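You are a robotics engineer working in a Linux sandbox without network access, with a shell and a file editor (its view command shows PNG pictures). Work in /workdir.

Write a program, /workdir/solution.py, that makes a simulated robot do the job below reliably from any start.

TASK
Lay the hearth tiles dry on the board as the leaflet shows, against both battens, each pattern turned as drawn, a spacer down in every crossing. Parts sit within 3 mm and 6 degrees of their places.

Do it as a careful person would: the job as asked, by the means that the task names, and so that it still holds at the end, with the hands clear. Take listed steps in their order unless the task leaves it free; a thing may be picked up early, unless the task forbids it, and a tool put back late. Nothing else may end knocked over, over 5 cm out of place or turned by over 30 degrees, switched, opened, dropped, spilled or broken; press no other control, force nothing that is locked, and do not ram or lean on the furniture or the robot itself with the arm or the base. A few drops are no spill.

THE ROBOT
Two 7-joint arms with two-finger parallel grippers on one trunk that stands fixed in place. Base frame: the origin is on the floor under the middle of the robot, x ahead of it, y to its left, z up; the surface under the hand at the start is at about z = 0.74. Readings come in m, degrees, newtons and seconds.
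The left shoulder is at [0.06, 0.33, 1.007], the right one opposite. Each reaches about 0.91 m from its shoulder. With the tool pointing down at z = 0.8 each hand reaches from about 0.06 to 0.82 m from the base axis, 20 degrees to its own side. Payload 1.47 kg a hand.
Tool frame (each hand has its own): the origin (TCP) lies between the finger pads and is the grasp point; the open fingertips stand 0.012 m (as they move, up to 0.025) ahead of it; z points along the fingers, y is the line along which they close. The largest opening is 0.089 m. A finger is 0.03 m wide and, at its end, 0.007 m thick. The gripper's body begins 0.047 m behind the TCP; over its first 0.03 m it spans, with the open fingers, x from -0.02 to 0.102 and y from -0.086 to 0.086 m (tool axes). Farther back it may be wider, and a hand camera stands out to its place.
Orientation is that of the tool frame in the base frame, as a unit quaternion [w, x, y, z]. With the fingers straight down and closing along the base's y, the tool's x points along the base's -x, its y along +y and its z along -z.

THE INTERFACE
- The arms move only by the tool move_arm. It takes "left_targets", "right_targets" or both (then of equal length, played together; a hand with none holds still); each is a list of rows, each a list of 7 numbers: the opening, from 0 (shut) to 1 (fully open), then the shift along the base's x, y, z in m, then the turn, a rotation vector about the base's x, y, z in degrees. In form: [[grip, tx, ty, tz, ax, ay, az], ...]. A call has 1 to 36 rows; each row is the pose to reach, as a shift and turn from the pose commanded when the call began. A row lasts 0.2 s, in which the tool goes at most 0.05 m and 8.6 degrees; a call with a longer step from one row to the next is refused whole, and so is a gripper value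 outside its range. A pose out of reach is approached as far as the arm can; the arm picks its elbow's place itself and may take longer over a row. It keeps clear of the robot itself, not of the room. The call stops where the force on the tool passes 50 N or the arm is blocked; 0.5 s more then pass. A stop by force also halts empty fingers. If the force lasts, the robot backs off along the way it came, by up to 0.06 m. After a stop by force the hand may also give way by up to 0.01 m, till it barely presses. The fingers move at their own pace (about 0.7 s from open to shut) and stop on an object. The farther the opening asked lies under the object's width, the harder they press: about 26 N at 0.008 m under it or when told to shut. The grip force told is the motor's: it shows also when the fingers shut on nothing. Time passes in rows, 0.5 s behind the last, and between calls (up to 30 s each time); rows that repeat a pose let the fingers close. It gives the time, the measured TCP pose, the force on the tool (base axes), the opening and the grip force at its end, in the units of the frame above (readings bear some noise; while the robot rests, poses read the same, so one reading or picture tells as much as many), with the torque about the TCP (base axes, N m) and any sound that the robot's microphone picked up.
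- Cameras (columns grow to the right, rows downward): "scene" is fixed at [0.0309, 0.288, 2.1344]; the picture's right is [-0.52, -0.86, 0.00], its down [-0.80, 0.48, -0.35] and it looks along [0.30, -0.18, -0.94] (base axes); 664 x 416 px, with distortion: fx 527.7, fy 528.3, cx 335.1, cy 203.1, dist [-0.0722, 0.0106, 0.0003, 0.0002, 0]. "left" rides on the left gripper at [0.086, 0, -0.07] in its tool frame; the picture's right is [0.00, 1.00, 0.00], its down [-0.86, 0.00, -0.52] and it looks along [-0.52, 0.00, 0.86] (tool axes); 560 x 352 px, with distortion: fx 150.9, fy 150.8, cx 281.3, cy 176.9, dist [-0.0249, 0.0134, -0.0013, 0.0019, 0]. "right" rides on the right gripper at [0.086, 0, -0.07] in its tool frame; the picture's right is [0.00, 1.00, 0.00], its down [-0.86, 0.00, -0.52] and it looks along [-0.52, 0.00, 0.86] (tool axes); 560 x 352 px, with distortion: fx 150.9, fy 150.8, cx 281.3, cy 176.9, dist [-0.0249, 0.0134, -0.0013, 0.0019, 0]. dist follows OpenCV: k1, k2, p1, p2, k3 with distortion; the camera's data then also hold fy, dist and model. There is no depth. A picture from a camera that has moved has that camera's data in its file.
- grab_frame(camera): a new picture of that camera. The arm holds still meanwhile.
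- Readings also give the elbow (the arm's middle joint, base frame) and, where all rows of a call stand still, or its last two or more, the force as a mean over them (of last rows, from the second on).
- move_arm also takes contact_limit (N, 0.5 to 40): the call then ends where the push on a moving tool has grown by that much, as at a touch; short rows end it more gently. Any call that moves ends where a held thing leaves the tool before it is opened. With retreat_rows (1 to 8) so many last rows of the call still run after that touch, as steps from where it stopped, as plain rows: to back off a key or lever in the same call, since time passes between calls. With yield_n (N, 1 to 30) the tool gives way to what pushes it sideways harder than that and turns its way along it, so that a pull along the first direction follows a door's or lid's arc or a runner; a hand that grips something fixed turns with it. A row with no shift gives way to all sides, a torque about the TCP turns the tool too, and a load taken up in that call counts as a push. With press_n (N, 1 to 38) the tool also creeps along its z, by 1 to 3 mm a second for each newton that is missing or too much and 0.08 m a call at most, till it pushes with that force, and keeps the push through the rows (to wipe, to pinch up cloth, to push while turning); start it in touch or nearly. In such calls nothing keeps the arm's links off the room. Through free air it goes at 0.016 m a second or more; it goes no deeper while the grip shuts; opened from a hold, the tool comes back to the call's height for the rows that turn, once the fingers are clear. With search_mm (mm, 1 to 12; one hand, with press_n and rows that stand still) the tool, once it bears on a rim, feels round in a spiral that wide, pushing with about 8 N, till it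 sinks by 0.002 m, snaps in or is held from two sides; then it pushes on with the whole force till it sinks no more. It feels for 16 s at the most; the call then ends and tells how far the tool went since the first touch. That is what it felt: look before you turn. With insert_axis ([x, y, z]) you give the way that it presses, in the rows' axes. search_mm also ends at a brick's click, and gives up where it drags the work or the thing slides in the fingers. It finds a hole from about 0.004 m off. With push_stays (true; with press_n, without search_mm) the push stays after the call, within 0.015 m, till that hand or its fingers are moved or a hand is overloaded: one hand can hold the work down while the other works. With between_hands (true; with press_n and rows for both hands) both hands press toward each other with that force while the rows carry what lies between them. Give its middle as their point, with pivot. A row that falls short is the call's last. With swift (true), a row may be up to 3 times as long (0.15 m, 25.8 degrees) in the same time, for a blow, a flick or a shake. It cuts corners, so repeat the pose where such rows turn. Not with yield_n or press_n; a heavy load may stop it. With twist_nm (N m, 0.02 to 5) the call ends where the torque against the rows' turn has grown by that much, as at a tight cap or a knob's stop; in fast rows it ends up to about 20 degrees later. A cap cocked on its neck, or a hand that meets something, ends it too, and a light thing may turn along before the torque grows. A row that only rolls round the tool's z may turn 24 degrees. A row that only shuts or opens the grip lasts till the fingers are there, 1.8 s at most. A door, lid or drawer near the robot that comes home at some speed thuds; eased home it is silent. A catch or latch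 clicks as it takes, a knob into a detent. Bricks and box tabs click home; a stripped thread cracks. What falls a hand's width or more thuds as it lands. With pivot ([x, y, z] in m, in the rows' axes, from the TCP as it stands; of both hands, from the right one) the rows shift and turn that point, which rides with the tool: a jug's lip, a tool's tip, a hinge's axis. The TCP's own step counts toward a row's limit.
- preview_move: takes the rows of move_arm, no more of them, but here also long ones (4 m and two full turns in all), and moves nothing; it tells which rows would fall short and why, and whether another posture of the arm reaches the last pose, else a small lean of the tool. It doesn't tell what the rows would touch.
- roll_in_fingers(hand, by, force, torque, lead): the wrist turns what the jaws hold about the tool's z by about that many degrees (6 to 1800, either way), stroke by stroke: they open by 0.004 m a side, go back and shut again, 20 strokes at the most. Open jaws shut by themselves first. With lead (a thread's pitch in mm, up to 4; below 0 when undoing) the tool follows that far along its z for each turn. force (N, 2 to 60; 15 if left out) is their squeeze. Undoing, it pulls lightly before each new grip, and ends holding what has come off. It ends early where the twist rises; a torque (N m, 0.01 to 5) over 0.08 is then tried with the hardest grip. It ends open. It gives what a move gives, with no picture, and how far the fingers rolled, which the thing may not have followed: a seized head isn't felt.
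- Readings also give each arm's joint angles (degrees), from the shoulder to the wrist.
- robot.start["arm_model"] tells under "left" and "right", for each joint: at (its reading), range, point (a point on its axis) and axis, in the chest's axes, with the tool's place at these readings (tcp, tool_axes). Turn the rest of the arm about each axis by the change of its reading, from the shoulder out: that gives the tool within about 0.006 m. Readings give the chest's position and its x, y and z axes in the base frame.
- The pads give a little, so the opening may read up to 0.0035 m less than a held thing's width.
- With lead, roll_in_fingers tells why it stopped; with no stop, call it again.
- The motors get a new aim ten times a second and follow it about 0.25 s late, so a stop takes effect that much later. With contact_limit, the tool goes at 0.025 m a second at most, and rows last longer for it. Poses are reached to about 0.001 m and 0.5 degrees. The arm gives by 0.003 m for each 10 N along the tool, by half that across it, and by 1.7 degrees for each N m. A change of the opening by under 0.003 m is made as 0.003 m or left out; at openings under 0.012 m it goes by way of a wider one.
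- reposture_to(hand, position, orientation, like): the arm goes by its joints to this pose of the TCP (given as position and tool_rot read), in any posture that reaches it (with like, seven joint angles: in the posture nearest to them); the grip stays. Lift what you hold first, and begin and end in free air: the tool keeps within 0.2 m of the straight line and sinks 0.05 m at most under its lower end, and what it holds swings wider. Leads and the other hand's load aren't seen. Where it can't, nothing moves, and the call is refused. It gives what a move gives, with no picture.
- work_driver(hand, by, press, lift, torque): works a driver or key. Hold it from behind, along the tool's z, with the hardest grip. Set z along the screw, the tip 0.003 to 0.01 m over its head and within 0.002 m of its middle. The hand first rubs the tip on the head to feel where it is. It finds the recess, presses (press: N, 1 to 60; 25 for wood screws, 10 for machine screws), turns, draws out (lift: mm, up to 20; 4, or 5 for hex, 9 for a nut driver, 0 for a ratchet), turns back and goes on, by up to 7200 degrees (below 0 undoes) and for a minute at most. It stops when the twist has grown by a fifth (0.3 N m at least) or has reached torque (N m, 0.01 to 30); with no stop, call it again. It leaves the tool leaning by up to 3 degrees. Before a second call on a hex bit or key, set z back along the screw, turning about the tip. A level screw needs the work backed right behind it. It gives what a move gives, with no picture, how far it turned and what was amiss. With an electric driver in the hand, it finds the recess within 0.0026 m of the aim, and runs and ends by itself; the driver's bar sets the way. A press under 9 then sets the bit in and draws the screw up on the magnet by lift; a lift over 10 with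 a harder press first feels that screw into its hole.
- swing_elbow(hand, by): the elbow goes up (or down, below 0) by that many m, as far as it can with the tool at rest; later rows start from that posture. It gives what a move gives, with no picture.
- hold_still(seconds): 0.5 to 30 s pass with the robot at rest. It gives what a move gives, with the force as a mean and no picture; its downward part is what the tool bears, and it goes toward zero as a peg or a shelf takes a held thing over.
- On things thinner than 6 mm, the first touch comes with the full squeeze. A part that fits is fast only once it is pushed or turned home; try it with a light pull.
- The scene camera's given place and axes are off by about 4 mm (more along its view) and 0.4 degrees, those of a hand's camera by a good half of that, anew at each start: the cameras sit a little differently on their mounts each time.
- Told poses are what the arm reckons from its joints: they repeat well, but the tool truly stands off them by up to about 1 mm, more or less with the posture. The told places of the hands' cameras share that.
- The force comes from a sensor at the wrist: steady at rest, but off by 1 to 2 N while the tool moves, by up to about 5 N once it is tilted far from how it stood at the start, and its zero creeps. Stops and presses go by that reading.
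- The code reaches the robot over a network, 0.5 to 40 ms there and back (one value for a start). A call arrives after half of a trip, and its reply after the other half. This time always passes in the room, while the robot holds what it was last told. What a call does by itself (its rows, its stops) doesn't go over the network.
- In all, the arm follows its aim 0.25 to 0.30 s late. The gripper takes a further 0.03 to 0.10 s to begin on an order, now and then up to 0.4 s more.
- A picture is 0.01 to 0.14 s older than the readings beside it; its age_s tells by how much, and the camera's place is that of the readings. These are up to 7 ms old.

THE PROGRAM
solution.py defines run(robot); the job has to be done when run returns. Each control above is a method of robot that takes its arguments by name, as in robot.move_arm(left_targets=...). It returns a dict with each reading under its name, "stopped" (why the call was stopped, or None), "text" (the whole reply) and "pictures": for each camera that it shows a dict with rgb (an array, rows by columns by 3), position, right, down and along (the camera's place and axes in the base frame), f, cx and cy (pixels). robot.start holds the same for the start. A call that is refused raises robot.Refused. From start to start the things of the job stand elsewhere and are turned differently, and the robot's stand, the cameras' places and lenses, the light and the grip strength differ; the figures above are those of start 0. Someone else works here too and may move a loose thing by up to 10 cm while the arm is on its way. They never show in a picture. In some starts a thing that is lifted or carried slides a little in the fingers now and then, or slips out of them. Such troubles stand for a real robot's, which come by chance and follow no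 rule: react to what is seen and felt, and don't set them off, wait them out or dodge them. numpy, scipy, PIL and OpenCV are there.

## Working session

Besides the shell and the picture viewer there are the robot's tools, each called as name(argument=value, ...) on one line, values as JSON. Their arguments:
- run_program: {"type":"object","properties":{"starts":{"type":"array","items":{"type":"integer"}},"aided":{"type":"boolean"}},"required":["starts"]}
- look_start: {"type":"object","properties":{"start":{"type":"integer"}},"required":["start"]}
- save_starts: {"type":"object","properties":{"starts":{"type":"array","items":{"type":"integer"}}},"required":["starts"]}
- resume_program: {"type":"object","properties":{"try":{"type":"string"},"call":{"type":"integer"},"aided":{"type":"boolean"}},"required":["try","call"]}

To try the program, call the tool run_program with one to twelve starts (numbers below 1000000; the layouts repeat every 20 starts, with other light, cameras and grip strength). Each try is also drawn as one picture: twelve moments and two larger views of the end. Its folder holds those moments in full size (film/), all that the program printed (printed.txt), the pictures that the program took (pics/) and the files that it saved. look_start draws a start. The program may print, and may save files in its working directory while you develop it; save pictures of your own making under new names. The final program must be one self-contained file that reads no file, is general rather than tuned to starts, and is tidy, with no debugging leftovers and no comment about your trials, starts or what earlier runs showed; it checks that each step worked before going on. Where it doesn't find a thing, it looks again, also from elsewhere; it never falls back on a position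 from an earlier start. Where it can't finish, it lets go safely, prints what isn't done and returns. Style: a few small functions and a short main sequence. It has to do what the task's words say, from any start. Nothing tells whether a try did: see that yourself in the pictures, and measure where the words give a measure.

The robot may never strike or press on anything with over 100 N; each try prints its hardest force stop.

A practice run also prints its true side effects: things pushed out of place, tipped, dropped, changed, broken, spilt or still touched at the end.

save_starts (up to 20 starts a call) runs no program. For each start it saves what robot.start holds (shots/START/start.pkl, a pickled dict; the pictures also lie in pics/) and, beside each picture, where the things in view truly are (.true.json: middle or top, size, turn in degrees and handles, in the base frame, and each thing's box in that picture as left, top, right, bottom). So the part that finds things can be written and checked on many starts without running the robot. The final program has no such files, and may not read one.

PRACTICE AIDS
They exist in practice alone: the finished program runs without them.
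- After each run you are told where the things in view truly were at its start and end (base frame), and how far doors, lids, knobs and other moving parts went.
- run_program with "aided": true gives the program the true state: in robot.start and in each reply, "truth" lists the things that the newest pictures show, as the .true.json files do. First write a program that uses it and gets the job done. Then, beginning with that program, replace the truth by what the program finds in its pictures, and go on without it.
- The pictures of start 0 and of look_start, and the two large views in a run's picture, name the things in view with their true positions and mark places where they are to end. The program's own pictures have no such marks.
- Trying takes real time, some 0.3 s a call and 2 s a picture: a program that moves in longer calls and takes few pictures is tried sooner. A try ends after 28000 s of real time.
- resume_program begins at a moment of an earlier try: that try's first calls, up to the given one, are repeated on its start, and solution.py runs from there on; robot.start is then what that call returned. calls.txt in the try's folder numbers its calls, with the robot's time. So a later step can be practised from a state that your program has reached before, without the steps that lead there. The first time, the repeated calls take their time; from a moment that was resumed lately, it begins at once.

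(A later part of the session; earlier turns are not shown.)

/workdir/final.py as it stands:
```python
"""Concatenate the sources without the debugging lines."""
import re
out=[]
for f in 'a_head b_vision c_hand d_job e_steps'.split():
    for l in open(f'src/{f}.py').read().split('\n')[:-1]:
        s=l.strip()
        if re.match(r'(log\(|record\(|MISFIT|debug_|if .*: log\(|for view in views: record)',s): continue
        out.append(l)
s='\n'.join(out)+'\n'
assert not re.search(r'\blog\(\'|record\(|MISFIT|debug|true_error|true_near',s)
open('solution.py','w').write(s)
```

View /workdir/view/x.png

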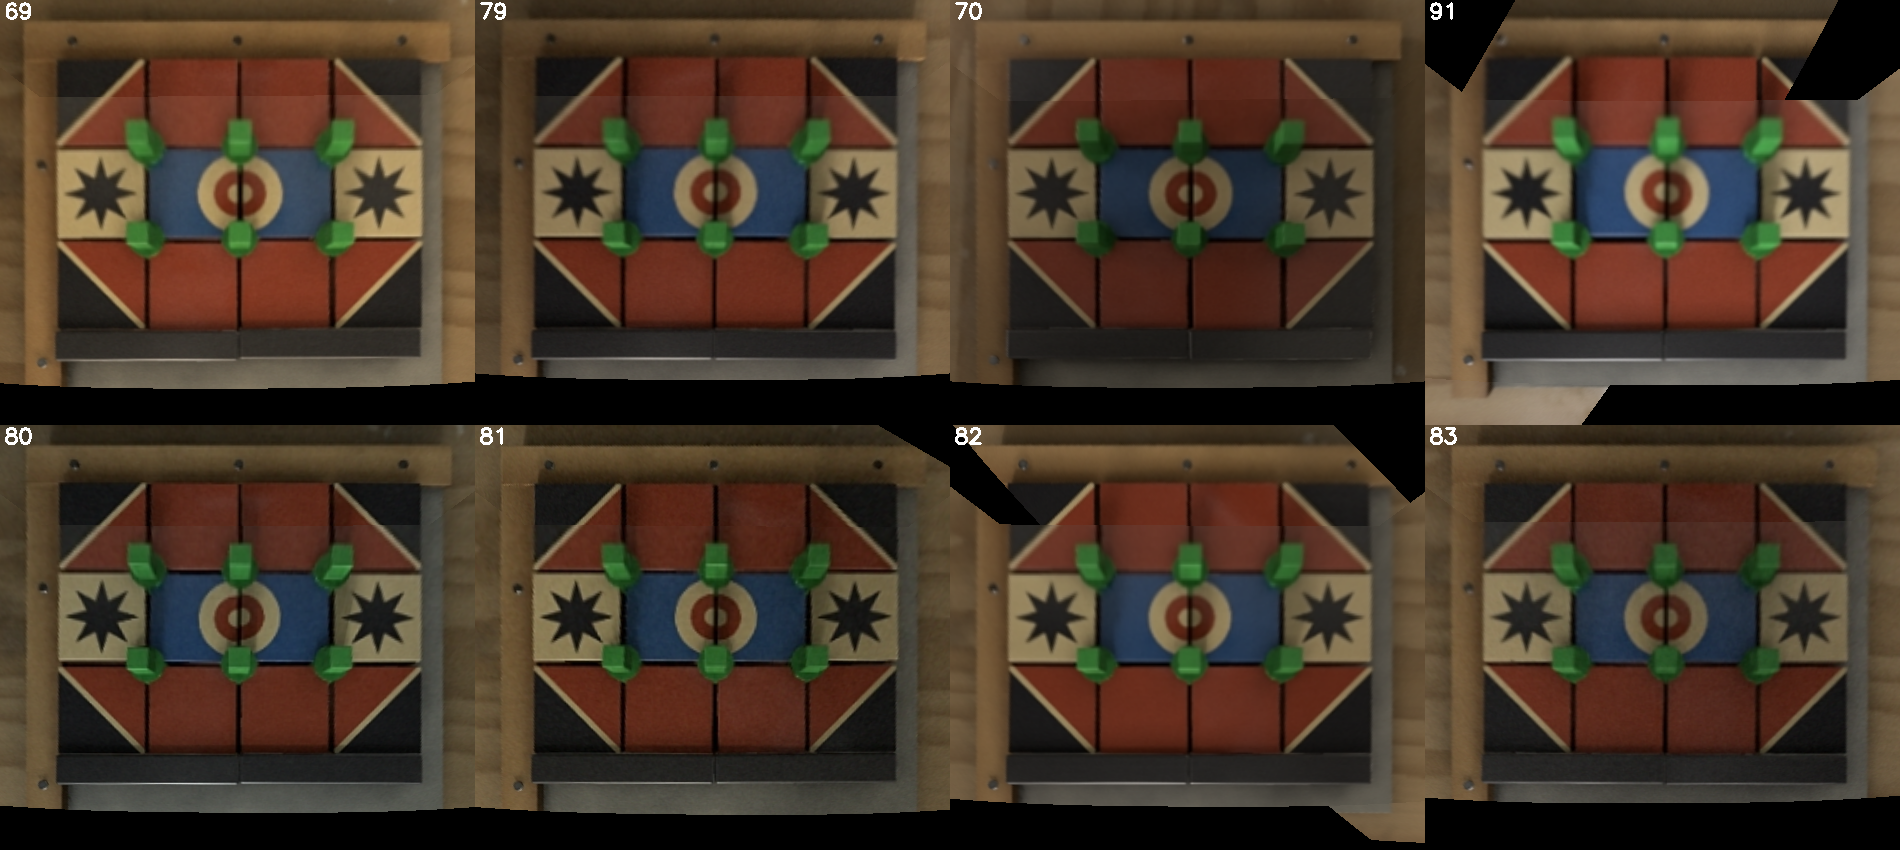

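```bash
cd /workdir && rm -rf src_v7 && cp -r src src_v7 && python final.py && python lint.py; cp solution.py final_v7.py; wc solution.py; sed -n 1,520p solution.py
```

```text
 1532  9419 74113 solution.py
"""Lay the hearth tiles, spacers and border strips on the layout board.

Lengths are in mm and angles in degrees. A pose is (x, y, yaw). The board's frame has its
origin in the inner corner of the battens, x along the long batten and y toward it.
"""
from collections import Counter, namedtuple
from contextlib import suppress

import cv2
import numpy as np
from scipy import ndimage, optimize
from scipy.spatial import ConvexHull
from scipy.spatial.transform import Rotation

TABLE, SLAB, BATTEN = 740.0, 752.0, 760.0
BOARD_MIDDLE, BOARD_HALF = np.array([108.0, -92.0]), np.array([130.0, 116.0])
# The table, the slab and the two battens, each as its pose, half sizes and top.
GROUND_BLOCKS = [((0, 0, 0), (2000, 2000), TABLE), ((108, -92, 0), BOARD_HALF, SLAB),
                 ((108, 12, 0), (130, 12), BATTEN), ((-11, -92, 0), (11, 116), BATTEN)]
JOINT = 3.2

# shade is the weight of brightness in matching a kind; worst and stray are the misfits that still
# count as one, flat on the table and anywhere else.
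Kind = namedtuple('Kind', 'half height symmetry shade worst stray')
KINDS = {
    'corner': Kind((26, 26), 11, 360, 0.2, 0.2, 0.8),
    'red': Kind((26, 26), 11, 90, 0.2, 0.15, 0.95),
    'star': Kind((26, 26), 11, 90, 0.5, 0.4, 0.8),
    'blue': Kind((26, 26), 11, 360, 0.2, 0.15, 0.8),
    'strip': Kind((53.5, 9), 14, 180, 0.1, 0.2, 1.1),
    'spacer': Kind((11, 11), 26, 90, 0.5, 0.25, 0.4),
}
KNOB = (6, 6)
SEAT = SLAB + 2.4  # the foot of a spacer whose disc rests on the tiles

# base is the height of the middle of a part's underside, tilt a rotation vector about x and y.
Part = namedtuple('Part', 'kind pose base tilt', defaults=[TABLE, (0.0, 0.0)])

# Log colour ratios (red/green, green/blue) and log brightness, less those of the table's wood.
RED, BLACK, BLUE = (0.52, 0.0, -0.3), (-0.14, -0.28, -0.85), (-0.49, -0.62, -0.2)
BEIGE, GREEN, DARK_GREEN = (-0.055, 0.0, 0.4), (-0.83, 0.45, -0.1), (-0.83, 0.45, -0.75)
WOOD, PINE = (0.0, 0.0, 0.0), (0.065, 0.105)
GREY, SHADOW = (-0.15, -0.2, -0.6), (-0.1, -0.15, -1.2)  # the slab in a part's shade, and a joint
WOOD_OVER_WHITE = (0.145, 0.245, -0.5)  # the table's wood against the gripper's white body


class Trouble(Exception):
    """A step did not work as planned."""


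class Blocked(Trouble):
    """A hand met something on its way."""


# ---------------------------------------------------------------- geometry

def heading(angle):
    return np.array([np.cos(np.radians(angle)), np.sin(np.radians(angle))])


def wrap(angle, period=360):
    return (angle + period / 2) % period - period / 2


def turned(points, angle):
    c, s = heading(angle)
    return np.asarray(points, float) @ np.array([[c, s], [-s, c]])


def to_world(pose, points):
    return turned(points, pose[2]) + pose[:2]


def to_local(pose, points):
    return turned(np.asarray(points, float) - pose[:2], -pose[2])


def compose(frame, pose):
    return np.r_[to_world(frame, pose[:2]), frame[2] + pose[2]]


def relative(frame, pose):
    return np.r_[to_local(frame, pose[:2]), wrap(pose[2] - frame[2])]


def at_height(points, z):
    return np.concatenate([points, np.broadcast_to(z, points.shape[:-1])[..., None]], -1)


def mesh(xs, ys):
    return np.stack(np.meshgrid(xs, ys, indexing='ij'), -1).astype(float)


def tilting(tilt):
    return cv2.Rodrigues(np.radians([*tilt, 0.0]))[0]


def on_part(part, points, z):
    """Points of a part's own frame, that high over its underside, in the base frame."""
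    return at_height(turned(points, part.pose[2]), z) @ tilting(part.tilt).T + (*part.pose[:2], part.base)


def outside(half, points):
    """How far points lie outside a centred rectangle; below 0 within."""
    over = abs(points) - half
    return np.linalg.norm(np.maximum(over, 0), axis=-1) + np.minimum(over.max(-1), 0)


def resting(kind, pose, blocks):
    """The part at that pose as it comes to rest on blocks, each given as its pose, half sizes and top."""
    grid = mesh(*(np.linspace(-half, half, int(half)) for half in KINDS[kind].half)).reshape(-1, 2)
    points = to_world(pose, grid)
    ground = np.max([(abs(to_local(at, points)) < np.subtract(half, 1)).all(1) * top for at, half, top in blocks], 0)
    facets = ConvexHull(np.r_[at_height(points - pose[:2], ground), np.zeros((1, 3))]).equations
    x, y, z, offset = min(facets[facets[:, 2] > 0.05], key=lambda facet: -facet[3] / facet[2])
    slope = np.degrees(np.arctan2(np.hypot(x, y), z)).round(1)
    return Part(kind, pose, -offset / z, slope * heading(np.degrees(np.arctan2(x, -y))))

# ---------------------------------------------------------------- pictures

class View:
    """A hand camera's picture; mount is the camera's shift and turn from its told place."""

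    def __init__(self, picture, mount, rise=0.0):
        self.picture, self.rise = picture, rise
        self.rgb = picture['rgb'].astype('f4')
        self.focal = np.array([picture['f'], picture.get('fy', picture['f'])])
        self.centre = np.array([picture['cx'], picture['cy']])
        logs = np.log(cv2.GaussianBlur(self.rgb, (0, 0), 0.6) + 6)
        tones = np.dstack([-np.diff(logs), logs.mean(2)])
        wood = np.median(tones[305:345, 200:360], (0, 1)) + WOOD_OVER_WHITE
        alike = np.linalg.norm((tones - wood)[..., :2], axis=-1) < 0.1
        self.tones = tones - (np.median(tones[alike], 0) if alike.any() else wood.astype('f4'))
        self.remount(mount)

    def remount(self, mount):
        told = np.array([self.picture[name] for name in ('right', 'down', 'along')], float)
        self.eye = 1000 * np.array(self.picture['position']) - (0, 0, self.rise) + mount[:3] @ told
        self.axes = Rotation.from_rotvec(mount[3:], degrees=True).as_matrix() @ told

    def pixels(self, points):
        """Where points show, and whether they do so clear of the gripper."""
        ray = (points - self.eye) @ self.axes.T
        x, y = np.moveaxis(ray[..., :2] / np.maximum(ray[..., 2:], 1), -1, 0)
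        k1, k2, p1, p2, k3 = self.picture['dist']
        r2 = np.minimum(x * x + y * y, 6)
        bulge = 1 + r2 * (k1 + r2 * (k2 + r2 * k3))
        bent = np.stack([x * bulge + 2 * p1 * x * y + p2 * (r2 + 2 * x * x),
                         y * bulge + 2 * p2 * x * y + p1 * (r2 + 2 * y * y)], -1) * self.focal
        uv, size = bent + self.centre, np.array(self.rgb.shape[1::-1])
        clear = bent[..., 1] < 9 + 0.8 * np.maximum(0, abs(bent[..., 0]) - 85)
        return uv.clip(0, size), clear & ((uv > 1) & (uv < size - 2)).all(-1) & (r2 < 6)

    def sample(self, image, points):
        uv, seen = self.pixels(points)
        return cv2.remap(image, uv.astype('f4'), None, cv2.INTER_LINEAR), seen

    def on_plane(self, uv, z):
        """The points at height z that these pixels show."""
        flat = cv2.undistortPointsIter(((uv - self.centre) / self.focal)[:, None], np.eye(3),
                                       np.array(self.picture['dist'], float), None, None,
                                       (cv2.TERM_CRITERIA_COUNT, 20, 0))[:, 0]
        ray = at_height(flat, 1.0) @ self.axes
        return self.eye[:2] + ray[:, :2] * ((z - self.eye[2]) / ray[:, 2])[:, None]


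class Plan:
    """What some views show at height z, as seen from straight above."""

    def __init__(self, views, low, high, z, step=2.0):
        self.step = step
        self.xy = mesh(np.arange(low[0], high[0], step), np.arange(low[1], high[1], step))
        points = at_height(self.xy, z)
        total, weights = 0, 0
        for view in views:
            tones, seen = view.sample(view.tones, points)
            weight = seen * (200 / np.linalg.norm(points - view.eye, axis=-1)) ** 12
            total, weights = total + tones * weight[..., None], weights + weight
        self.seen = weights > 0
        self.tones = (total / np.maximum(weights, 1e-30)[..., None]).astype('f4')

    def misfit(self, tones, mask, shade):
        """For each place, 1 less its correlation with a drawing; shade weighs the brightness."""
        def correlate(image, kernel):
            return cv2.filter2D(image, -1, kernel.astype('f4'), borderType=cv2.BORDER_CONSTANT)
        scale = np.array([1, 1, shade], 'f4')
        image, tones = self.tones * scale, tones * scale * mask[..., None]
        tones[mask, 2] -= tones[mask, 2].mean()
        power = correlate((image ** 2).sum(2), mask) - correlate(image[..., 2], mask) ** 2 / mask.sum()
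        shared = sum(correlate(image[..., i], tones[..., i]) for i in range(3))
        own = (tones ** 2).sum()
        return 1 - shared / np.sqrt(own * np.maximum(power, 0.4 * own))

    def matches(self, draw, radius, yaws, shade, worst):
        """(misfit, pose) of the places where draw(points) fits, best first."""
        span = np.arange(-(radius // self.step), radius // self.step + 1) * self.step
        misfits = np.array([self.misfit(*draw(turned(mesh(span, span), -yaw)), shade) for yaw in yaws])
        best = misfits.min(0)
        peaks = (best == ndimage.minimum_filter(best, 9)) & (best < worst)
        found = [(best[i, j], np.r_[self.xy[i, j], yaws[misfits[:, i, j].argmin()]])
                 for i, j in np.argwhere(peaks)]
        return sorted(found, key=lambda match: match[0])


def draw_part(kind, points, ground=WOOD):
    """A part's tones over its ground's at points of its own frame, and the mask of it with a rim."""
    x, y = np.moveaxis(points, -1, 0)
    radius, ring = np.hypot(x, y), np.hypot(x - 26, y)
    ray = abs(wrap(np.degrees(np.arctan2(y, x)), 45))
    layers = {
        'corner': [(True, RED), (y > x, BLACK), (abs(y - x) < 2.8, BEIGE)],
        'red': [(True, RED)],
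        'star': [(True, BEIGE), (radius < 22 / (1 + ray / 15.6), BLACK)],
        'blue': [(True, BLUE), (ring < 23, BEIGE), (ring < 13.5, RED), (ring < 5.5, BEIGE)],
        'strip': [(True, BLACK)],
        'spacer': [(True, DARK_GREEN), (outside(KNOB, points) <= 0, GREEN)],
    }[kind]
    gap = radius - 10.5 if kind == 'spacer' else outside(KINDS[kind].half, points)
    tones = np.zeros(x.shape + (3,))
    for region, tone in layers:
        tones[region & (gap <= 0)] = np.subtract(tone, ground)
    return tones, gap < (7 if ground == WOOD else 2.5)


def detail(tones, step, grain=0.6):
    """The lines and edges in tones that are sampled at that step, without the broad shading."""
    tones = tones.astype('f4')
    return cv2.GaussianBlur(tones, (0, 0), grain / step) - cv2.GaussianBlur(tones, (0, 0), (grain + 2.9) / step)


def draw_detail(kind, points, step, grain=0.6, joints=()):
    """The detail of a part and its mask; joints are the headings of its sides that have a dark joint."""
    tones, mask = draw_part(kind, points, GREY)
    for side in joints:
        tones[points @ heading(side) > KINDS[kind].half[side // 90 % 2]] = np.subtract(SHADOW, GREY)
    return detail(tones, step, grain), mask


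def detail_matches(plan, kind, yaws, grain=0.6, joints=()):
    """(misfit, pose) of the places where a plan shows the detail of a part, best first."""
    plan.tones = detail(plan.tones, plan.step, grain)
    return plan.matches(lambda points: draw_detail(kind, points, plan.step, grain, joints),
                        np.hypot(*KINDS[kind].half) + 8, yaws, 1, 0.8)


def draw_crossing(points, step):
    """The detail of the dark joints between four tiles, and its mask."""
    across, along = abs(points).min(-1), abs(points).max(-1)
    joints = ((JOINT / 2 - across) / step + 0.5).clip(0, 1)
    return detail(joints[..., None] * (0, 0, -1), step), (across < 5) & (along < 22)


def foreign(tones):
    """Whether tones are neither the table's wood nor the battens' pine."""
    chroma = tones[..., :2]
    return (np.linalg.norm(chroma, axis=-1) > 0.14) & (np.linalg.norm(chroma - PINE, axis=-1) > 0.14)


def board_marks(tones):
    """Tones reduced to what shows the board, bare or tiled: the battens' pine, and all that is no wood."""
    pine = (tones[..., :2] @ PINE / np.dot(PINE, PINE)).clip(0, 1) * ~foreign(tones)
    return np.dstack([0.4 * pine, 0 * pine, foreign(tones)]).astype('f4')


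def draw_board(points):
    """The board's marks at points about its middle, and the mask of it with a rim of table."""
    gap = outside(BOARD_HALF, points)
    x, y = np.moveaxis(points + BOARD_MIDDLE, -1, 0)
    slab = (gap <= 0) & (x > 0) & (y < 0)
    return np.dstack([0.4 * (gap <= 0) * ~slab, 0 * gap, slab]), gap < 14


def face_misfit(views, kind, step, grain):
    """A function that tells how badly the views show the lines and colours of a part's upper face, 0 at best."""
    grid = mesh(*(np.arange(-half - 9, half + 9.1, step) for half in KINDS[kind].half))
    lines, mask = draw_detail(kind, grid, step, grain)
    lines, inner = lines[mask], outside(KINDS[kind].half, grid) < -2.5
    colours, own = draw_part(kind, grid)[0][inner], (lines ** 2).sum()
    keenness = (4, 4, 0.7) if kind == 'strip' else (1, 1, 0.5)  # only its tint tells a strip from a shadow

    def misfit(part):
        points, likeness, discord = on_part(part, grid, KINDS[kind].height), [], []
        for view in views:
            tones, seen = view.sample(view.tones, points)
            shown = detail(tones, step, grain)[mask] * seen[mask, None]
            likeness.append((shown * lines).sum() / np.sqrt(own * max((shown ** 2).sum(), 0.4 * own)))
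            off = np.linalg.norm((cv2.blur(tones, (3, 3))[inner] - colours) * keenness, axis=1)
            discord.append(np.interp(off, (0.25, 0.5), (0, 1)).mean())
        return 1 - np.mean(likeness) + min(discord)  # glare spoils the colours in some views
    return misfit


def best_near(misfit, changed, size, stride):
    """The best fitting changed(by), with by of that size sought from 0 on in steps of stride at first."""
    options = {'initial_simplex': stride * np.eye(size + 1, size, -1), 'xatol': 0.1, 'fatol': 1e-3, 'maxfev': 60 * size}
    best = optimize.minimize(lambda by: misfit(changed(by)), np.zeros(size), method='Nelder-Mead', options=options)
    return changed(best.x)


def face_lies(views, kind, middle, blocks):
    """(misfit, part) for the parts of a kind that rest on the blocks near middle; the last view is from above."""
    def moved(part, by):
        return resting(kind, part.pose + by * (1, 1, 60 / shape.half[0]), blocks)

    coarse, fine = face_misfit(views, kind, 1.5, 1.5), face_misfit(views, kind, 0.8, 0.6)
    shape, hints, lies = KINDS[kind], [], []
    for base in (TABLE, SLAB, SLAB + 11):
        plan = Plan(views[-1:], middle - 140, middle + 140, base + shape.height, 1.5)
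        matches = detail_matches(plan, kind, np.arange(0, shape.symmetry, 3 if kind == 'strip' else 5), 1.5)
        hints += [resting(kind, pose, blocks) for _, pose in matches if np.linalg.norm(pose[:2] - middle) < 90]
    hints.sort(key=coarse)
    while hints and len(lies) < 5:
        part = min((moved(hints[0], np.array([x, y, 0])) for x in range(-6, 7, 3) for y in range(-6, 7, 3)), key=coarse)
        for misfit, stride in ((coarse, 2), (fine, 0.8)):
            part = best_near(misfit, lambda by: moved(part, by), 3, stride)
        lies.append((fine(part), part))
        hints = [hint for hint in hints[1:] if np.linalg.norm(hint.pose[:2] - part.pose[:2]) > 6]
    return sorted(lies, key=lambda lie: lie[0])


def lying(kind, middle, yaw, tilt):
    """The part that has its middle at that point."""
    foot = middle - tilting(tilt)[:, 2] * KINDS[kind].height / 2
    return Part(kind, np.r_[foot[:2], yaw], foot[2], tilt)


def middle_of(part):
    return on_part(part, np.zeros(2), KINDS[part.kind].height / 2)


def spacer_pieces():
    """The corners of a spacer's knob, disc and two blades."""
    square, ring = mesh((-1, 1), (-1, 1)).reshape(-1, 2), 11 * heading(np.arange(0, 360, 22.5)).T
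    return [np.r_[at_height(outline, low), at_height(outline, high)] for outline, low, high in (
        (square * KNOB, 11, 26), (ring, 8.6, 11), (square * (11, 1), 0, 8.6), (square * (1, 11), 0, 8.6))]


def silhouette(view, spacers, corner, size):
    """Where these spacers show in a part of a view that is enlarged threefold."""
    canvas = np.zeros(size[::-1], 'u1')
    for part in spacers:
        for piece in SPACER_PIECES:
            uv = view.pixels(on_part(part, piece[:, :2], piece[:, 2]))[0]
            cv2.fillConvexPoly(canvas, cv2.convexHull((16 * (3 * (uv - corner) + 1)).astype('i4')), 1, shift=4)
    return canvas


def greenness(view, known):
    """How green a view's pixels are, from 0 to 1; 0.5 where a known spacer hides what lies behind."""
    green = ((view.tones[..., 1] - view.tones[..., 0] - 0.3) / 0.5).clip(0, 1)
    hidden = cv2.dilate(silhouette(view, known, 0, 3 * np.array(green.shape[::-1]))[1::3, 1::3], np.ones((5, 5)))
    return np.where(hidden & (green > 0), 0.5, green).astype('f4'), hidden


def spacer_lies(views, middle, known):
    """(misfit, part) for a spacer near middle that is none of the known ones, however it lies."""
    greens = [greenness(view, known) for view in views]
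    flat = mesh(*(np.arange(value - 90, value + 90, 2) for value in middle))
    grid = np.concatenate([at_height(flat, z) for z in np.arange(TABLE + 4, TABLE + 44, 2)])
    shared = sum(np.multiply(*view.sample(green * (1 - 0.5 * hidden), grid))
                 for view, (green, hidden) in zip(views, greens))
    shared = ndimage.gaussian_filter(shared.reshape(-1, *flat.shape[:2]) ** 2, 2.5)
    centre, windows = grid.reshape(-1, 3)[shared.argmax()], []
    for view, (green, hidden) in zip(views, greens):
        corner = (view.pixels(centre)[0].astype(int) - 25).clip(0, np.array(green.shape[::-1]) - 50)
        window = np.s_[corner[1]:corner[1] + 50, corner[0]:corner[0] + 50]
        windows.append((view, corner, *(cv2.resize(image[window], None, fx=3, fy=3) for image in (green, 1 - hidden))))

    def misfit(part):
        likeness = 0
        for view, corner, green, free in windows:
            shape = silhouette(view, [part], corner, (150, 150))
            likeness += 2 * (shape * green * free).sum() / ((shape * free).sum() + (green * free).sum() + 300)
        return 1 - likeness / len(windows)

    def improved(part, stride):
        return best_near(misfit, lambda by: lying('spacer', middle_of(part) + by[:3], part.pose[2] + 7 * by[5],
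                                                  part.tilt + 7 * by[3:5]), 6, stride)

    lies = [lying('spacer', centre, yaw, (tilt, 0.0)) for yaw, tilt in ((0, 0.0), (30, 0.0), (60, 0.0), (0, 179.0))]
    lies += [lying('spacer', centre, way, 108 * heading(way)) for way in range(0, 360, 30)]
    lies = [improved(improved(part, 3), 1.5) for part in sorted(lies, key=misfit)[:6]]
    return sorted(((misfit(part), part) for part in lies), key=lambda lie: lie[0])


SPACER_PIECES = spacer_pieces()


# ---------------------------------------------------------------- edges

Trace = namedtuple('Trace', 'outline uv weights seen')


def edge(start, end, z, pitch):
    """Rows (x, y, z, normal x, normal y) along an edge; the normal points to its right."""
    start, end = np.array(start, float), np.array(end, float)
    length = np.linalg.norm(end - start)
    count = max(1, round(length / pitch))
    points = start + np.outer((np.arange(count) + 0.5) / count, end - start)
    return np.c_[at_height(points, z), np.tile(turned((end - start) / length, -90), (count, 1))]


def box_outline(half, pose, base, top, eye):
    """A box's outline as seen from eye: the foot of a side that faces it, else that side's top."""
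    rows = []
    for quarter in range(4):
        out, across = half[quarter % 2], half[1 - quarter % 2]
        ends = turned([(out, 1 - across), (out, across - 1)], 90 * quarter)
        facing = to_local(pose, eye[:2]) @ heading(90 * quarter) > out
        rows.append(edge(*ends, base if facing else top, min(across / 1.5, 7)))
    return np.vstack(rows)


def board_outline():
    (left, near), (right, far) = BOARD_MIDDLE - BOARD_HALF, BOARD_MIDDLE + BOARD_HALF
    return np.vstack([edge((3, near), (right - 3, near), SLAB, 8),
                      edge((right, near + 3), (right, -3), SLAB, 8),
                      edge((right - 3, far), (left + 3, far), BATTEN, 8),
                      edge((left, far - 3), (left, near + 3), BATTEN, 8)])


def edge_profiles(view, outline, pose, span):
    """The strength of the picture's edges across each row of an outline, at the offsets in span."""
    points, normals = to_world(pose, outline[:, :2]), turned(outline[:, 3:], pose[2])
    grid = (points[:, None, None] + normals[:, None, None] * span[:, None, None]
            + turned(normals, 90)[:, None, None] * np.linspace(-2.5, 2.5, 5)[:, None])
    grid = at_height(grid, outline[:, 2, None, None]).reshape(len(outline), -1, 3)
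    colours, seen = view.sample(view.rgb, grid)
    colours = colours.reshape(len(outline), len(span), -1, 3).mean(2)
    slope = ndimage.gaussian_filter1d(colours, 0.5 / (span[1] - span[0]), axis=1, order=1)
    return np.linalg.norm(slope, axis=-1), seen.all(1)


def lever(outline):
    """How far each row of an outline moves across itself for each unit of (x, y, yaw)."""
    arm = turned(outline[:, :2], 90) * np.pi / 180
    return np.c_[outline[:, 3:], (arm * outline[:, 3:]).sum(1)]


def snap(view, outline, pose, shift, turn):
    """The pose within that shift and turn at which an outline lies on the strongest edges."""
    arms = lever(outline)
    reach = np.max(shift) + turn * abs(arms[:, 2]).max() + 1
    span = np.arange(-reach, reach, 0.25)
    strength, seen = edge_profiles(view, outline, pose, span)
    strength = np.sqrt(strength)
    shifts = [np.arange(-most, most + 0.1, 0.5) for most in np.broadcast_to(shift, 2)]
    tries = np.stack(np.meshgrid(*shifts, np.linspace(-turn, turn, 21)), -1).reshape(-1, 3)
    score = -1e-3 * np.linalg.norm(tries, axis=1)
    for arm, row in zip(arms[seen], strength[seen]):
        score += np.interp(tries @ arm, span, row)
    return compose(pose, tries[score.argmax()])


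def trace(view, outline, pose, reach):
    """The pixel of the edge within reach of each row of an outline; its weight is 0 if none."""
    span = np.arange(-reach, reach + 0.1, 0.15)
    strength, seen = edge_profiles(view, outline, pose, span)
    peak = (strength * np.exp(-(span / reach) ** 2)).argmax(1).clip(2, len(span) - 3)
    window = peak[:, None] + np.arange(-2, 3)
    curve = np.polyfit(span[:5] - span[2], np.take_along_axis(strength, window, 1).T, 2)
    vertex = -curve[1] / np.minimum(2 * curve[0], -1e-6)
    found = seen & (abs(vertex) < 0.6) & (curve[2] > 0.25)
    offset = np.where(found, span[peak] + vertex, 0)[:, None]
    points = at_height(to_world(pose, outline[:, :2] + outline[:, 3:] * offset), outline[:, 2])
    uv = view.pixels(points)[0]
    aside = view.pixels(points + at_height(turned(outline[:, 3:], pose[2]), 0.0))[0]
    return Trace(outline, uv, found * np.minimum(np.linalg.norm(aside - uv, axis=1), 1.0), seen)


def gaps(view, traced, pose, swell=0.0):
    """How far the traced edges lie off the outline at this pose, weighted."""
    rows = traced.outline
    points = to_local(pose, view.on_plane(traced.uv, rows[:, 2]))
    return (((points - rows[:, :2]) * rows[:, 3:]).sum(1) - swell) * traced.weights


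def support(traced, errors):
    """The share of an outline's visible rows that have an edge where they should."""
    return ((traced.weights > 0) & (abs(errors) < 0.5)).sum() / max(traced.seen.sum(), 8)


def fit(view, outline, pose, shift, turn):
    """The pose near this one at which an outline shows, and its support."""
    pose = snap(view, outline, pose, shift, turn)
    traced = trace(view, outline, pose, 2.4)
    best = optimize.least_squares(
        lambda d: np.r_[gaps(view, traced, pose + d[:3], d[3]), d * [0.1, 0.1, 0.1, 1.0]],
        np.zeros(4), loss='soft_l1', f_scale=0.2)
    return pose + best.x[:3], support(traced, best.fun[:-4])


def slab_shows(view, rows, board):
    """Whether each open side of the slab that is in view has grey within and wood without."""
    points = to_world(board, rows[:, None, :2] + rows[:, None, 3:] * np.array([[-4], [4]]))
    points = at_height(points, SLAB)
    tones, seen = view.sample(view.tones, points)
    steps = (tones[:, 0, :2] - tones[:, 1, :2]) @ GREY[:2] / np.dot(GREY[:2], GREY[:2])
    sharp = seen.all(1) & (np.linalg.norm(np.diff(view.pixels(points)[0], axis=1)[:, 0], axis=1) > 3)
    sides = [steps[sharp & (rows[:, 3:] @ heading(angle) > 0.5)] for angle in (0, 270)]
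    return all(np.median(side) > 0.2 for side in sides if len(side) > 5)


def calibrate(views, poses):
    """The camera's mount at which its views agree best on a rosette tile seen at these poses, and what gap is left."""
    def errors(guess):
        for view in views:
            view.remount(guess[:6])
        return [gaps(view, traced, np.r_[guess[6:], pose[2]]) for view, traced, pose in zip(views, traces, poses)]

    poses = [compose(pose, (26, 0, 0)) for pose in poses]
    traces = [trace(view, ROSETTE, fit(view, ROSETTE, pose, 3, 0)[0], 2.4) for view, pose in zip(views, poses)]
    guess = optimize.least_squares(lambda g: np.concatenate(errors(g) + [g[:3] / 10, g[3:6]]),
                                   np.r_[np.zeros(6), poses[0][:2]], loss='soft_l1', f_scale=0.3).x
    return guess[:6], max(np.median(abs(error)) for error in errors(guess))


BOARD_OUTLINE = board_outline()
ROSETTE = np.array([(*radius * heading(way), TABLE + 11, *heading(way))
                    for radius, count in ((13.5, 9), (23, 15)) for way in np.linspace(105, 255, count)])
```

```bash
cd /workdir && sed -n 521,985p solution.py
```

```text
# ---------------------------------------------------------------- hands
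# A stance is the TCP's (x, y, z, yaw, lean, roll). At yaw 0 the camera is on the robot's side of
# the fingers, which close along y; a lean swings the fingertips away from the camera.

CAMERA = np.array([86.0, 0.0, -70.0])
HULL = np.array([(x, y, z) for xs, half, z in (((-15, 15), 45, 25), ((-20, 102), 86, -47), ((-45, 120), 86, -130))
                 for x in np.linspace(*xs, 3) for y in (-half, 0, half)])
PAD, KNUCKLE = 6.45, 13.0  # a finger's thickness at its tip, and from 8 mm above that
CRUISE = 820.0


def tool_axes(stance):
    (c, s), (u, v), (p, q) = map(heading, stance[3:])
    return np.array([[-c * u, -s, c * v], [-s * u, c, s * v], [-v, 0, -u]]) @ [[1, 0, 0], [0, p, -q], [0, q, p]]


def stance_of(position, axes):
    angles = np.arctan2(-axes[1, 0], -axes[0, 0]), np.arcsin(-axes[2, 0]), np.arctan2(-axes[2, 1], -axes[2, 2])
    return np.r_[position, np.degrees(angles)]


def tip_length(opening):
    return np.interp(opening, (0, 12, 52, 62, 89), (25, 25.5, 23.3, 21.2, 13))


def tips_at(xy, z, yaw, lean, opening):
    """The stance that has the fingertips at xy and their lowest corner at height z."""
    ahead, down = heading(lean)[::-1] * tip_length(opening)
    corner = 12 * abs(np.sin(np.radians(lean)))
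    return np.r_[xy - ahead * heading(yaw), z + down + corner, yaw, lean, 0]


def raised(stance, by):
    return stance + (0, 0, by, 0, 0, 0)


def finger_prints(stance, opening):
    """Points on the fingertips, and on the knuckles above them."""
    tip, gap = tip_length(opening), opening / 2
    return np.array([(x, y * side, z) for x in np.linspace(-15, 15, 5) for side in (-1, 1) for y, z in (
        (gap, tip), (gap + PAD, tip), (gap + KNUCKLE, tip - 8))]) @ tool_axes(stance).T + stance[:3]


class Hand:
    def __init__(self, robot, name):
        self.robot, self.name, self.side = robot, name, 1 if name == 'left' else -1
        self.shoulder = np.array([60.0, 330.0 * self.side, 1007.0])
        self.home = np.array([330.0, 420.0 * self.side, 990.0, 60.0 * self.side, 0.0, 0.0])
        self.mount, self.rise, self.asked = np.zeros(6), 0.0, 89.0
        self.stopped = self.tangled = False
        self.board = self.evidence = None
        self.read(robot.start, 1)

    def read(self, reply, trust):
        """Take in a reply, and draw the aim that share of the way toward the measured pose."""
        w, x, y, z = reply[self.name + '_tool_rot']
        turn = Rotation.from_quat([x, y, z, w])
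        self.position = 1000 * np.array(reply[self.name + '_position']) - (0, 0, self.rise)
        self.opening = 1000 * reply[self.name + '_opening']
        self.joints = reply[self.name + '_joint angles']
        if trust == 1:
            self.aim, self.turn = self.position, turn
        self.aim = self.aim + trust * (self.position - self.aim)
        self.turn = Rotation.from_rotvec(trust * (turn * self.turn.inv()).as_rotvec()) * self.turn

    @property
    def stance(self):
        return stance_of(self.aim, self.turn.as_matrix())

    @property
    def holds(self):
        return self.opening > self.asked + 4

    @property
    def wound_up(self):
        """Whether the arm has left the kind of posture that it was gauged in, or is near a joint's limit."""
        return self.tangled or abs(self.joints[0]) > 125 or abs(self.joints[2]) > 90

    def fingertips(self):
        return self.position + tip_length(self.opening) * self.turn.as_matrix()[:, 2]

    def call(self, control, **arguments):
        try:
            return getattr(self.robot, control)(**arguments)
        except self.robot.Refused as refusal:
            raise Trouble(f'the robot refused a call ({refusal})') from refusal

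    def bearing(self, point):
        return np.degrees(np.arctan2(point[1] - self.shoulder[1], point[0] - self.shoulder[0]))

    def wrist(self, stance):
        """The wrist's angle; it cannot pass through 0."""
        return self.side * (stance[3] - self.bearing(stance)) % 360

    def strain(self, stance):
        """A cost that grows toward the limits of the arm."""
        hub = stance[:3] - 247 * tool_axes(stance)[:, 2] - self.shoulder
        far, near = np.linalg.norm(hub), np.linalg.norm(hub[:2])
        return (np.interp(far, (650, 705, 720), (0, 3, 100)) + np.interp(near, (130, 160, 260), (100, 4, 0))
                + np.interp(abs(self.wrist(stance) - 180), (150, 163, 170), (0, 1, 100))
                + np.hypot(*stance[4:]) / 5 + max(0, -self.side * stance[1] - 30) / 40)

    def path(self, stances, step):
        """Stances at most a row apart that lead through these."""
        rows = [self.stance]
        for goal in stances:
            last, goal = rows[-1], np.array(goal, float)
            goal[3] = (last[3] + self.side * (self.wrist(goal) - self.wrist(last))
                       + self.bearing(goal) - self.bearing(last))
            count = max(np.linalg.norm((goal - last)[:3]) / step, abs(goal - last)[3:].sum() / 8.3)
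            rows += [*np.linspace(last, goal, int(count) + 2)[1:], goal]
        return rows[1:]

    def run_rows(self, rows, **options):
        """Play one call's stances; False if the hand did not get to the last."""
        turns = Rotation.from_matrix([tool_axes(row) for row in rows]) * self.turn.inv()
        targets = np.c_[np.full(len(rows), self.asked / 89), (np.array(rows)[:, :3] - self.aim) / 1000,
                        turns.as_rotvec(degrees=True)]
        reply = self.call('move_arm', **{self.name + '_targets': targets.tolist()}, **options)
        self.aim, self.turn = rows[-1][:3], turns[-1] * self.turn
        pressed = np.linalg.norm(reply[self.name + '_contact_force']) > 10
        self.stopped = bool(reply['stopped'] or pressed)
        self.read(reply, 0 if pressed else 0.3)
        arrived = not self.stopped and np.linalg.norm(self.position - rows[-1][:3]) < 3
        if reply['stopped'] or not (arrived or pressed):
            self.read(reply, 1)
        return arrived

    def feel(self, *stances, step=40, opening=None, **options):
        """Move through these stances, catching up once if the arm lags; False if it was stopped."""
        if opening is not None:
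            self.asked = opening
        rows = self.path(stances, step)
        while rows:
            count = 36 if np.ptp([row[3] for row in [self.stance] + rows[:36]]) < 160 else 20
            batch, rows = rows[:count], rows[count:]
            if not self.run_rows(batch, **options):
                if self.stopped or not self.run_rows(self.path(batch[-1:], step)[:20], **options):
                    self.tangled |= not self.stopped
                    return False
        return True

    def move(self, *stances, **options):
        """Move through these stances; if something is in the way, go back a little the way it came."""
        way, held = np.array([self.stance] + self.path(stances, 15)), self.holds
        if self.feel(*stances, **options):
            return
        if held and not self.holds:
            raise Trouble(f'a part slipped from the {self.name} hand')
        if not self.stopped:
            raise Trouble(f'the {self.name} hand fell short')
        off = way - self.stance
        reached = (np.linalg.norm(off[:, :3], axis=1) + abs(wrap(off[:, 3]))).argmin()
        self.feel(*way[max(0, reached - 5):max(1, reached)][::-1], step=15)
        raise Blocked(f'the {self.name} hand met something')

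    def touch(self, stance, margin):
        """Feel down to a stance and that margin beyond; gives how far above it the hand was stopped."""
        free = self.feel(raised(stance, -margin), step=0.9, contact_limit=3)
        return -np.inf if free else self.position[2] - stance[2]

    def set_fingers(self, opening):
        self.asked = min(opening, 89)
        reply = self.call('move_arm', **{self.name + '_targets': [[self.asked / 89] + [0] * 6] * 3})
        self.read(reply, 0)

    def unfold(self):
        """Take up the posture that leaves the wrist its whole range, if the arm can."""
        x, y, z, w = Rotation.from_matrix(tool_axes(self.home)).as_quat()
        with suppress(Trouble):
            self.read(self.call('reposture_to', hand=self.name, position=(self.home[:3] / 1000).tolist(),
                                orientation=[w, x, y, z], like=[30, -20, -20, 125, -10, 75, -115]), 1)
            self.tangled = False

    def view(self):
        return View(self.call('grab_frame', camera=self.name)['pictures'][self.name], self.mount, self.rise)


# ---------------------------------------------------------------- the work place

LEANS = (0, 6, -6, 12, -12, 20, -20)
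FIELD = (180, -560), (900, 720)
FIXTURE_RIM, FIXTURE_TOP = 42, TABLE + 100  # room for a box's wooden holder, which looks like the table
# Each as the wrist's turn, the tile's place beside and ahead of the camera, and the camera's height.
GAUGE_VIEWS = [(45, 0, 0, 1000), (45, 70, 0, 890), (90, -70, 45, 890), (135, 0, 0, 890), (180, 70, 45, 890),
               (180, 0, 0, 1000), (225, -70, 0, 890), (270, 0, 55, 890), (315, 0, 0, 890)]


def part_matches(plan, kind, yaws, leeway):
    shape = KINDS[kind]
    return plan.matches(lambda points: draw_part(kind, points),
                        np.hypot(*shape.half) + 8, yaws, shape.shade, shape.worst + leeway)


def find_parts(plan, kinds, step, leeway=0.0):
    """The parts of these kinds that a plan shows, the surest first."""
    found = [(misfit, Part(kind, pose)) for kind in kinds for misfit, pose in part_matches(
        plan, kind, np.arange(0, KINDS[kind].symmetry, step / 2 if kind == 'strip' else step), leeway)]
    parts = []
    for _, part in sorted(found, key=lambda match: match[0]):
        if all(outside(KINDS[other.kind].half, to_local(other.pose, part.pose[:2])) > 8 for other in parts):
            parts.append(part)
    return parts


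def large(mask, width):
    """What is left of a mask where it is at least that many cells wide."""
    return cv2.morphologyEx(mask.astype('u1'), cv2.MORPH_OPEN, np.ones((width, width), 'u1')) > 0


def blobs(mask, step):
    """The labels of those patches of a mask that are much larger than a part; 0 elsewhere."""
    labels = ndimage.label(large(mask, 5))[0]
    return labels * (np.bincount(labels.ravel())[labels] * step ** 2 > 6500)


class Site:
    """The two hands, and what is known of the table. Laid parts have their pose in the board's frame."""

    def __init__(self, robot):
        self.hands = [Hand(robot, 'right'), Hand(robot, 'left')]
        self.hand = self.hands[0]
        self.room = self.taken = self.landed = self.lost = None
        self.loose, self.laid, self.spots, self.failed, self.blanks, self.fixtures = [], [], [], [], [], []

    @property
    def board(self):
        """The board's pose as the hand at work has it; the two arms reckon a little differently."""
        return self.hand.board

    # ---- getting about

    def headroom(self, stance):
        """How far the gripper keeps from the things that lean back, like the leaflet."""
        if self.room is None:
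            return 100.0
        points = stance[:3] + HULL @ tool_axes(stance).T
        points[:, 0] -= 0.45 * (points[:, 2] - TABLE)
        return ndimage.map_coordinates(self.room, ((points[:, :2] - FIELD[0]) / 2).T, order=0, mode='nearest').min()

    def sideroom(self, stance):
        """How far the gripper keeps from the fixtures that stand upright beside the work."""
        points = stance[:3] + HULL @ tool_axes(stance).T
        return min((np.maximum(outside(half, to_local(pose, points[:, :2])), 2 * (points[:, 2] - top)).min()
                    for pose, half, top in self.fixtures), default=100.0)

    def in_base(self, part):
        """A part on the board with its pose in the base frame."""
        return part._replace(pose=compose(self.board, part.pose))

    def parts(self):
        """All known parts, in the base frame."""
        return self.loose + [self.in_base(part) for part in self.laid]

    def forget(self, part):
        """Strike the loose part that lies at this one's place off the list."""
        self.loose = [other for other in self.loose if np.linalg.norm(middle_of(other) - middle_of(part)) > 8]

    def letdowns(self, part):
        """How often a part that was seen at this place turned out not to be there."""
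        return sum(np.linalg.norm(part.pose[:2] - spot) < 12 for spot in self.blanks)

    def blocks(self, but=None):
        """The table, the board and all parts but one, each as pose, half sizes and top."""
        blocks = [(compose(self.board, np.array(pose)), half, top) for pose, half, top in GROUND_BLOCKS]
        for part in self.parts():
            if part is not but:
                half = KNOB if part.kind == 'spacer' and part.base == SEAT else KINDS[part.kind].half
                blocks.append((part.pose, half, part.base + KINDS[part.kind].height))
        return blocks

    def clearance(self, points, but=None):
        """How far points keep from the blocks; height counts threefold."""
        return min(np.maximum(outside(half, to_local(pose, points[:, :2])), 3 * (points[:, 2] - top)).min()
                   for pose, half, top in self.blocks(but))

    def cost(self, hand, stance):
        setbacks = sum(name == hand.name and np.linalg.norm(old[:3] - stance[:3]) < 40
                       and abs(wrap(old[3] - stance[3])) < 40 for name, old in self.failed)
        return (hand.strain(stance) + np.interp(self.headroom(stance), (0, 8, 35), (30, 5, 0))
                + np.interp(self.sideroom(stance), (-60, 0, 8, 35), (90, 30, 5, 0)) + 6 * setbacks)

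    def travel(self, hand, goal, opening=None, height=CRUISE, step=40):
        """Rise, cross at that height, drawing back from tall things as needed, and come down to goal."""
        if hand is not self.hand:
            self.draw_back()
            self.hand = hand
        start = hand.stance
        ends = [raised(end, max(0, height - end[2])) for end in (start, goal)]

        def route(back):
            lane = max(start[0], goal[0]) - back
            way = [ends[0], *(np.r_[min(end[0], lane), end[1:]] for end in ends), ends[1], goal]
            return [b for a, b in zip([start] + way, way) if abs(b - a).max() > 0.01] or [goal]

        def worst(back):
            return max(self.cost(hand, row) for row in hand.path(route(back), 40)) + back / 60

        way = route(min(range(0, 200, 40), key=worst))
        try:
            if start[2] < height - 1 and opening not in (None, hand.asked):
                hand.move(way.pop(0))
            hand.move(*way or [goal], opening=opening, step=step)
        except Blocked:
            self.failed.append((hand.name, goal))
            raise

    def draw_back(self):
        """Take the hand at work to its own side, and unfold its arm there."""
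        hand = self.hand
        with suppress(Trouble):
            self.travel(hand, hand.home)
        if hand.position[2] > 900:
            hand.unfold()
        if np.linalg.norm(hand.position - hand.home[:3]) > 60:
            raise Trouble(f'the {hand.name} hand does not get clear')

    def look(self, hand, point, yaw, height=890, lead=0, opening=None, aside=0):
        """A view from over point, at about that yaw, with the point lead toward the fingers."""
        if hand is self.hand and hand.wound_up and not hand.holds:
            self.draw_back()
        stances = [np.r_[point + turned((CAMERA[0] - lead, aside), yaw + by), height + CAMERA[2], yaw + by, 0, 0]
                   for by in range(-180, 180, 15)]
        self.travel(hand, min(stances, key=lambda s: self.cost(hand, s) + abs(s[3] - yaw) / 45), opening)
        return hand.view()

    # ---- the board

    def board_edges(self, view):
        """The rows of the board's outline that show in a view, of the sides that show fairly well."""
        rows = BOARD_OUTLINE
        share = (SLAB + 11 - rows[:, 2:3]) / (view.eye[2] - rows[:, 2:3])
        over = rows[:, :2] + share * (to_local(self.board, view.eye[:2]) - rows[:, :2])
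        shown = view.pixels(at_height(to_world(self.board, rows[:, :2]), rows[:, 2]))[1]
        for part in filter(None, self.laid + [self.landed]):
            shown &= outside(KINDS[part.kind].half, to_local(part.pose, over)) > 7
        return rows[shown & ((rows[:, 3:] @ rows[shown, 3:].T > 0.5).sum(1) >= 6)]

    def find_board(self, views):
        """Find the board anywhere at first, later within a push of where it was."""
        plan = Plan(views, *FIELD, SLAB, 4)
        plan.tones = board_marks(plan.tones)
        known = self.board is not None
        yaws = self.board[2] + np.arange(-30, 31, 3) if known else np.arange(0, 360, 3)
        fits = []
        for misfit, middle in plan.matches(draw_board, 190, yaws, 1, 0.45):
            if len(fits) < 4 and not (known and np.linalg.norm(to_local(self.board, middle[:2]) - BOARD_MIDDLE) > 150):
                view = min(views, key=lambda view: np.linalg.norm(view.eye[:2] - middle[:2]))
                board, agreed = fit(view, BOARD_OUTLINE, compose(middle, np.r_[-BOARD_MIDDLE, 0]), 6, 2.5)
                fits.append((misfit + (1 - agreed) / 2, board))
        doubt, board = min(fits, key=lambda found: found[0], default=(1, None))
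        if doubt > 0.55:
            raise Trouble('the board is not to be seen')
        for hand in self.hands:
            hand.board, hand.evidence = board, np.eye(3)

    def look_for_board(self, hand):
        middle = to_world(self.board, BOARD_MIDDLE)
        self.find_board([self.look(hand, middle + (0, y * hand.side), 90 * hand.side, 990) for y in (-80, 60)])

    def board_in(self, view):
        """The board's pose in a close view; None if it is not about where it was."""
        rows = self.board_edges(view)
        if len(rows):
            board, agreed = fit(view, rows, self.board, 2, 0.6)
            if agreed > 0.65 and slab_shows(view, rows, board):
                return board
        return None

    def look_at_work(self, hand, point, yaw, lead=0, opening=None, height=890):
        """A view from over a point of the board, which also keeps the board's pose up to date."""
        for _ in range(2):
            view = self.look(hand, to_world(self.board, point), yaw, height, lead, opening)
            board = self.board_in(view)
            if board is not None:
                rows = self.board_edges(view)
                distances = np.linalg.norm(at_height(to_world(board, rows[:, :2]), SLAB) - view.eye, axis=1)
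                arms = lever(rows) * (200 / distances[:, None]) ** 2
                hand.evidence = 0.6 * hand.evidence + arms.T @ arms + np.eye(3)
                change = np.linalg.solve(hand.evidence, arms.T @ arms @ relative(hand.board, board))
                hand.board = compose(hand.board, change)
                return view
            self.look_for_board(hand)
        raise Trouble('the board is not to be made out')

    def gauge_height(self, hand):
        """Find by touch how far the hand's told height is off."""
        self.look_for_board(hand)
        middle = to_world(self.board, BOARD_MIDDLE)
        bearing = hand.bearing(middle)
        spot = tips_at(middle - 45 * heading(bearing), SLAB, bearing + 90 * hand.side, 0, 0)
        self.travel(hand, raised(spot, 12), 0)
        rise = hand.touch(spot, 6)
        if abs(rise) > 4:
            raise Trouble('the board is not to be felt')
        hand.rise, hand.aim = hand.rise + rise, hand.aim - (0, 0, rise)

    def gauge_camera(self, hand):
        """Find the camera's mount from views all round a rosette tile."""
        spot = min((part.pose[:2] for part in self.loose if part.kind == 'blue'), default=None,
                   key=lambda spot: np.linalg.norm(spot - hand.shoulder[:2]))
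        if spot is None:
            raise Trouble('no rosette tile is to be seen')
        views, poses = [], []
        for turn, aside, lead, height in GAUGE_VIEWS:
            views.append(self.look(hand, spot, hand.bearing(spot) + turn * hand.side, height, lead, aside=aside))
            found = find_parts(Plan(views[-1:], spot - 60, spot + 60, TABLE + 11, 1.5), ['blue'], 7.5, 0.15)
            if not found:
                raise Trouble('the rosette tile is gone')
            poses.append(found[0].pose)
        mount, doubt = calibrate(views, poses)
        if doubt > 1.2:
            raise Trouble('the views of the rosette tile disagree')
        hand.mount = mount

    # ---- the table

    def map_table(self, plan):
        """Note the leaflets and fixtures that a plan shows; gives the mask of the table that they leave free."""
        wood = large(plan.seen & (np.linalg.norm(plan.tones[..., :2], axis=-1) < 0.13), 15)
        middle, size, yaw = cv2.minAreaRect(plan.xy[wood].astype('f4'))
        free = outside(np.array(size) / 2, to_local(np.r_[middle, yaw], plan.xy)) < -4
        free &= outside(BOARD_HALF, to_local(self.board, plan.xy) - BOARD_MIDDLE) > 4
        tall = np.maximum.accumulate(blobs(free & (plan.tones[..., 1] < -0.1), plan.step) > 0)
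        self.room = ndimage.distance_transform_edt(~tall) * plan.step
        boxes = blobs(tall & (plan.tones[..., 1] < -0.45), plan.step)
        spans = [plan.xy[boxes == label] for label in np.unique(boxes)[1:]]
        self.fixtures = [(np.r_[(span.min(0) + span.max(0)) / 2, 0], np.ptp(span, axis=0) / 2 + FIXTURE_RIM,
                          FIXTURE_TOP) for span in spans]
        return free & plan.seen & ~tall

    def survey(self):
        """Sweep the table with both hands for the board, the loose parts and what stands tall."""
        xs = [490] if self.board is None else to_world(self.board, BOARD_MIDDLE)[0] + np.array([-140, 30])
        spots = [*((x, 330, 90) for x in xs), (xs[-1], 380, 180), *((x, 70, 90) for x in xs[::-1])]
        views = [self.look(hand, np.array([x, y * hand.side]), yaw * hand.side, 1030)
                 for hand in sorted(self.hands, key=lambda hand: hand is not self.hand) for x, y, yaw in spots]
        self.find_board(views)
        plan = Plan(views, *FIELD, TABLE + 11)
        free = self.map_table(plan) & (np.linalg.norm(plan.xy - to_world(self.board, BOARD_MIDDLE), axis=-1) < 580)
        parts = [part for part in find_parts(plan, KINDS, 10, 0.25)
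                 if free[tuple(np.round((part.pose[:2] - FIELD[0]) / plan.step).astype(int))]]
        parts.sort(key=self.letdowns)
        missing = Counter(kind for kind, _ in leaflet()) - Counter(part.kind for part in self.laid)
        self.loose = [part for kind in missing for part in [p for p in parts if p.kind == kind][:missing[kind]]]


def measure(view, kind, pose, base, shift, turn):
    """The exact pose of a part that stands on base near that pose, and the support for it."""
    top = base + KINDS[kind].height
    half, foot = KNOB if kind == 'spacer' else KINDS[kind].half, top if kind in ('spacer', 'strip') else base
    for reach in ((shift, turn), (1.5, 2)):
        pose, agreed = fit(view, box_outline(half, pose, foot, top, view.eye), pose, *reach)
    return pose, agreed


def locate(site, view, part):
    """A part on the board as a view shows it, if it lies near its pose and is turned much like it."""
    world, shape = compose(site.board, part.pose), KINDS[part.kind]
    if part.kind == 'strip':
        pose = measure(view, 'strip', world, SLAB, (15, 6), 8)[0]
        face = to_world(pose, mesh(*(np.arange(3 - half, half - 2, 2) for half in shape.half)))
        tones, seen = view.sample(view.tones, at_height(face, SLAB + shape.height))
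```

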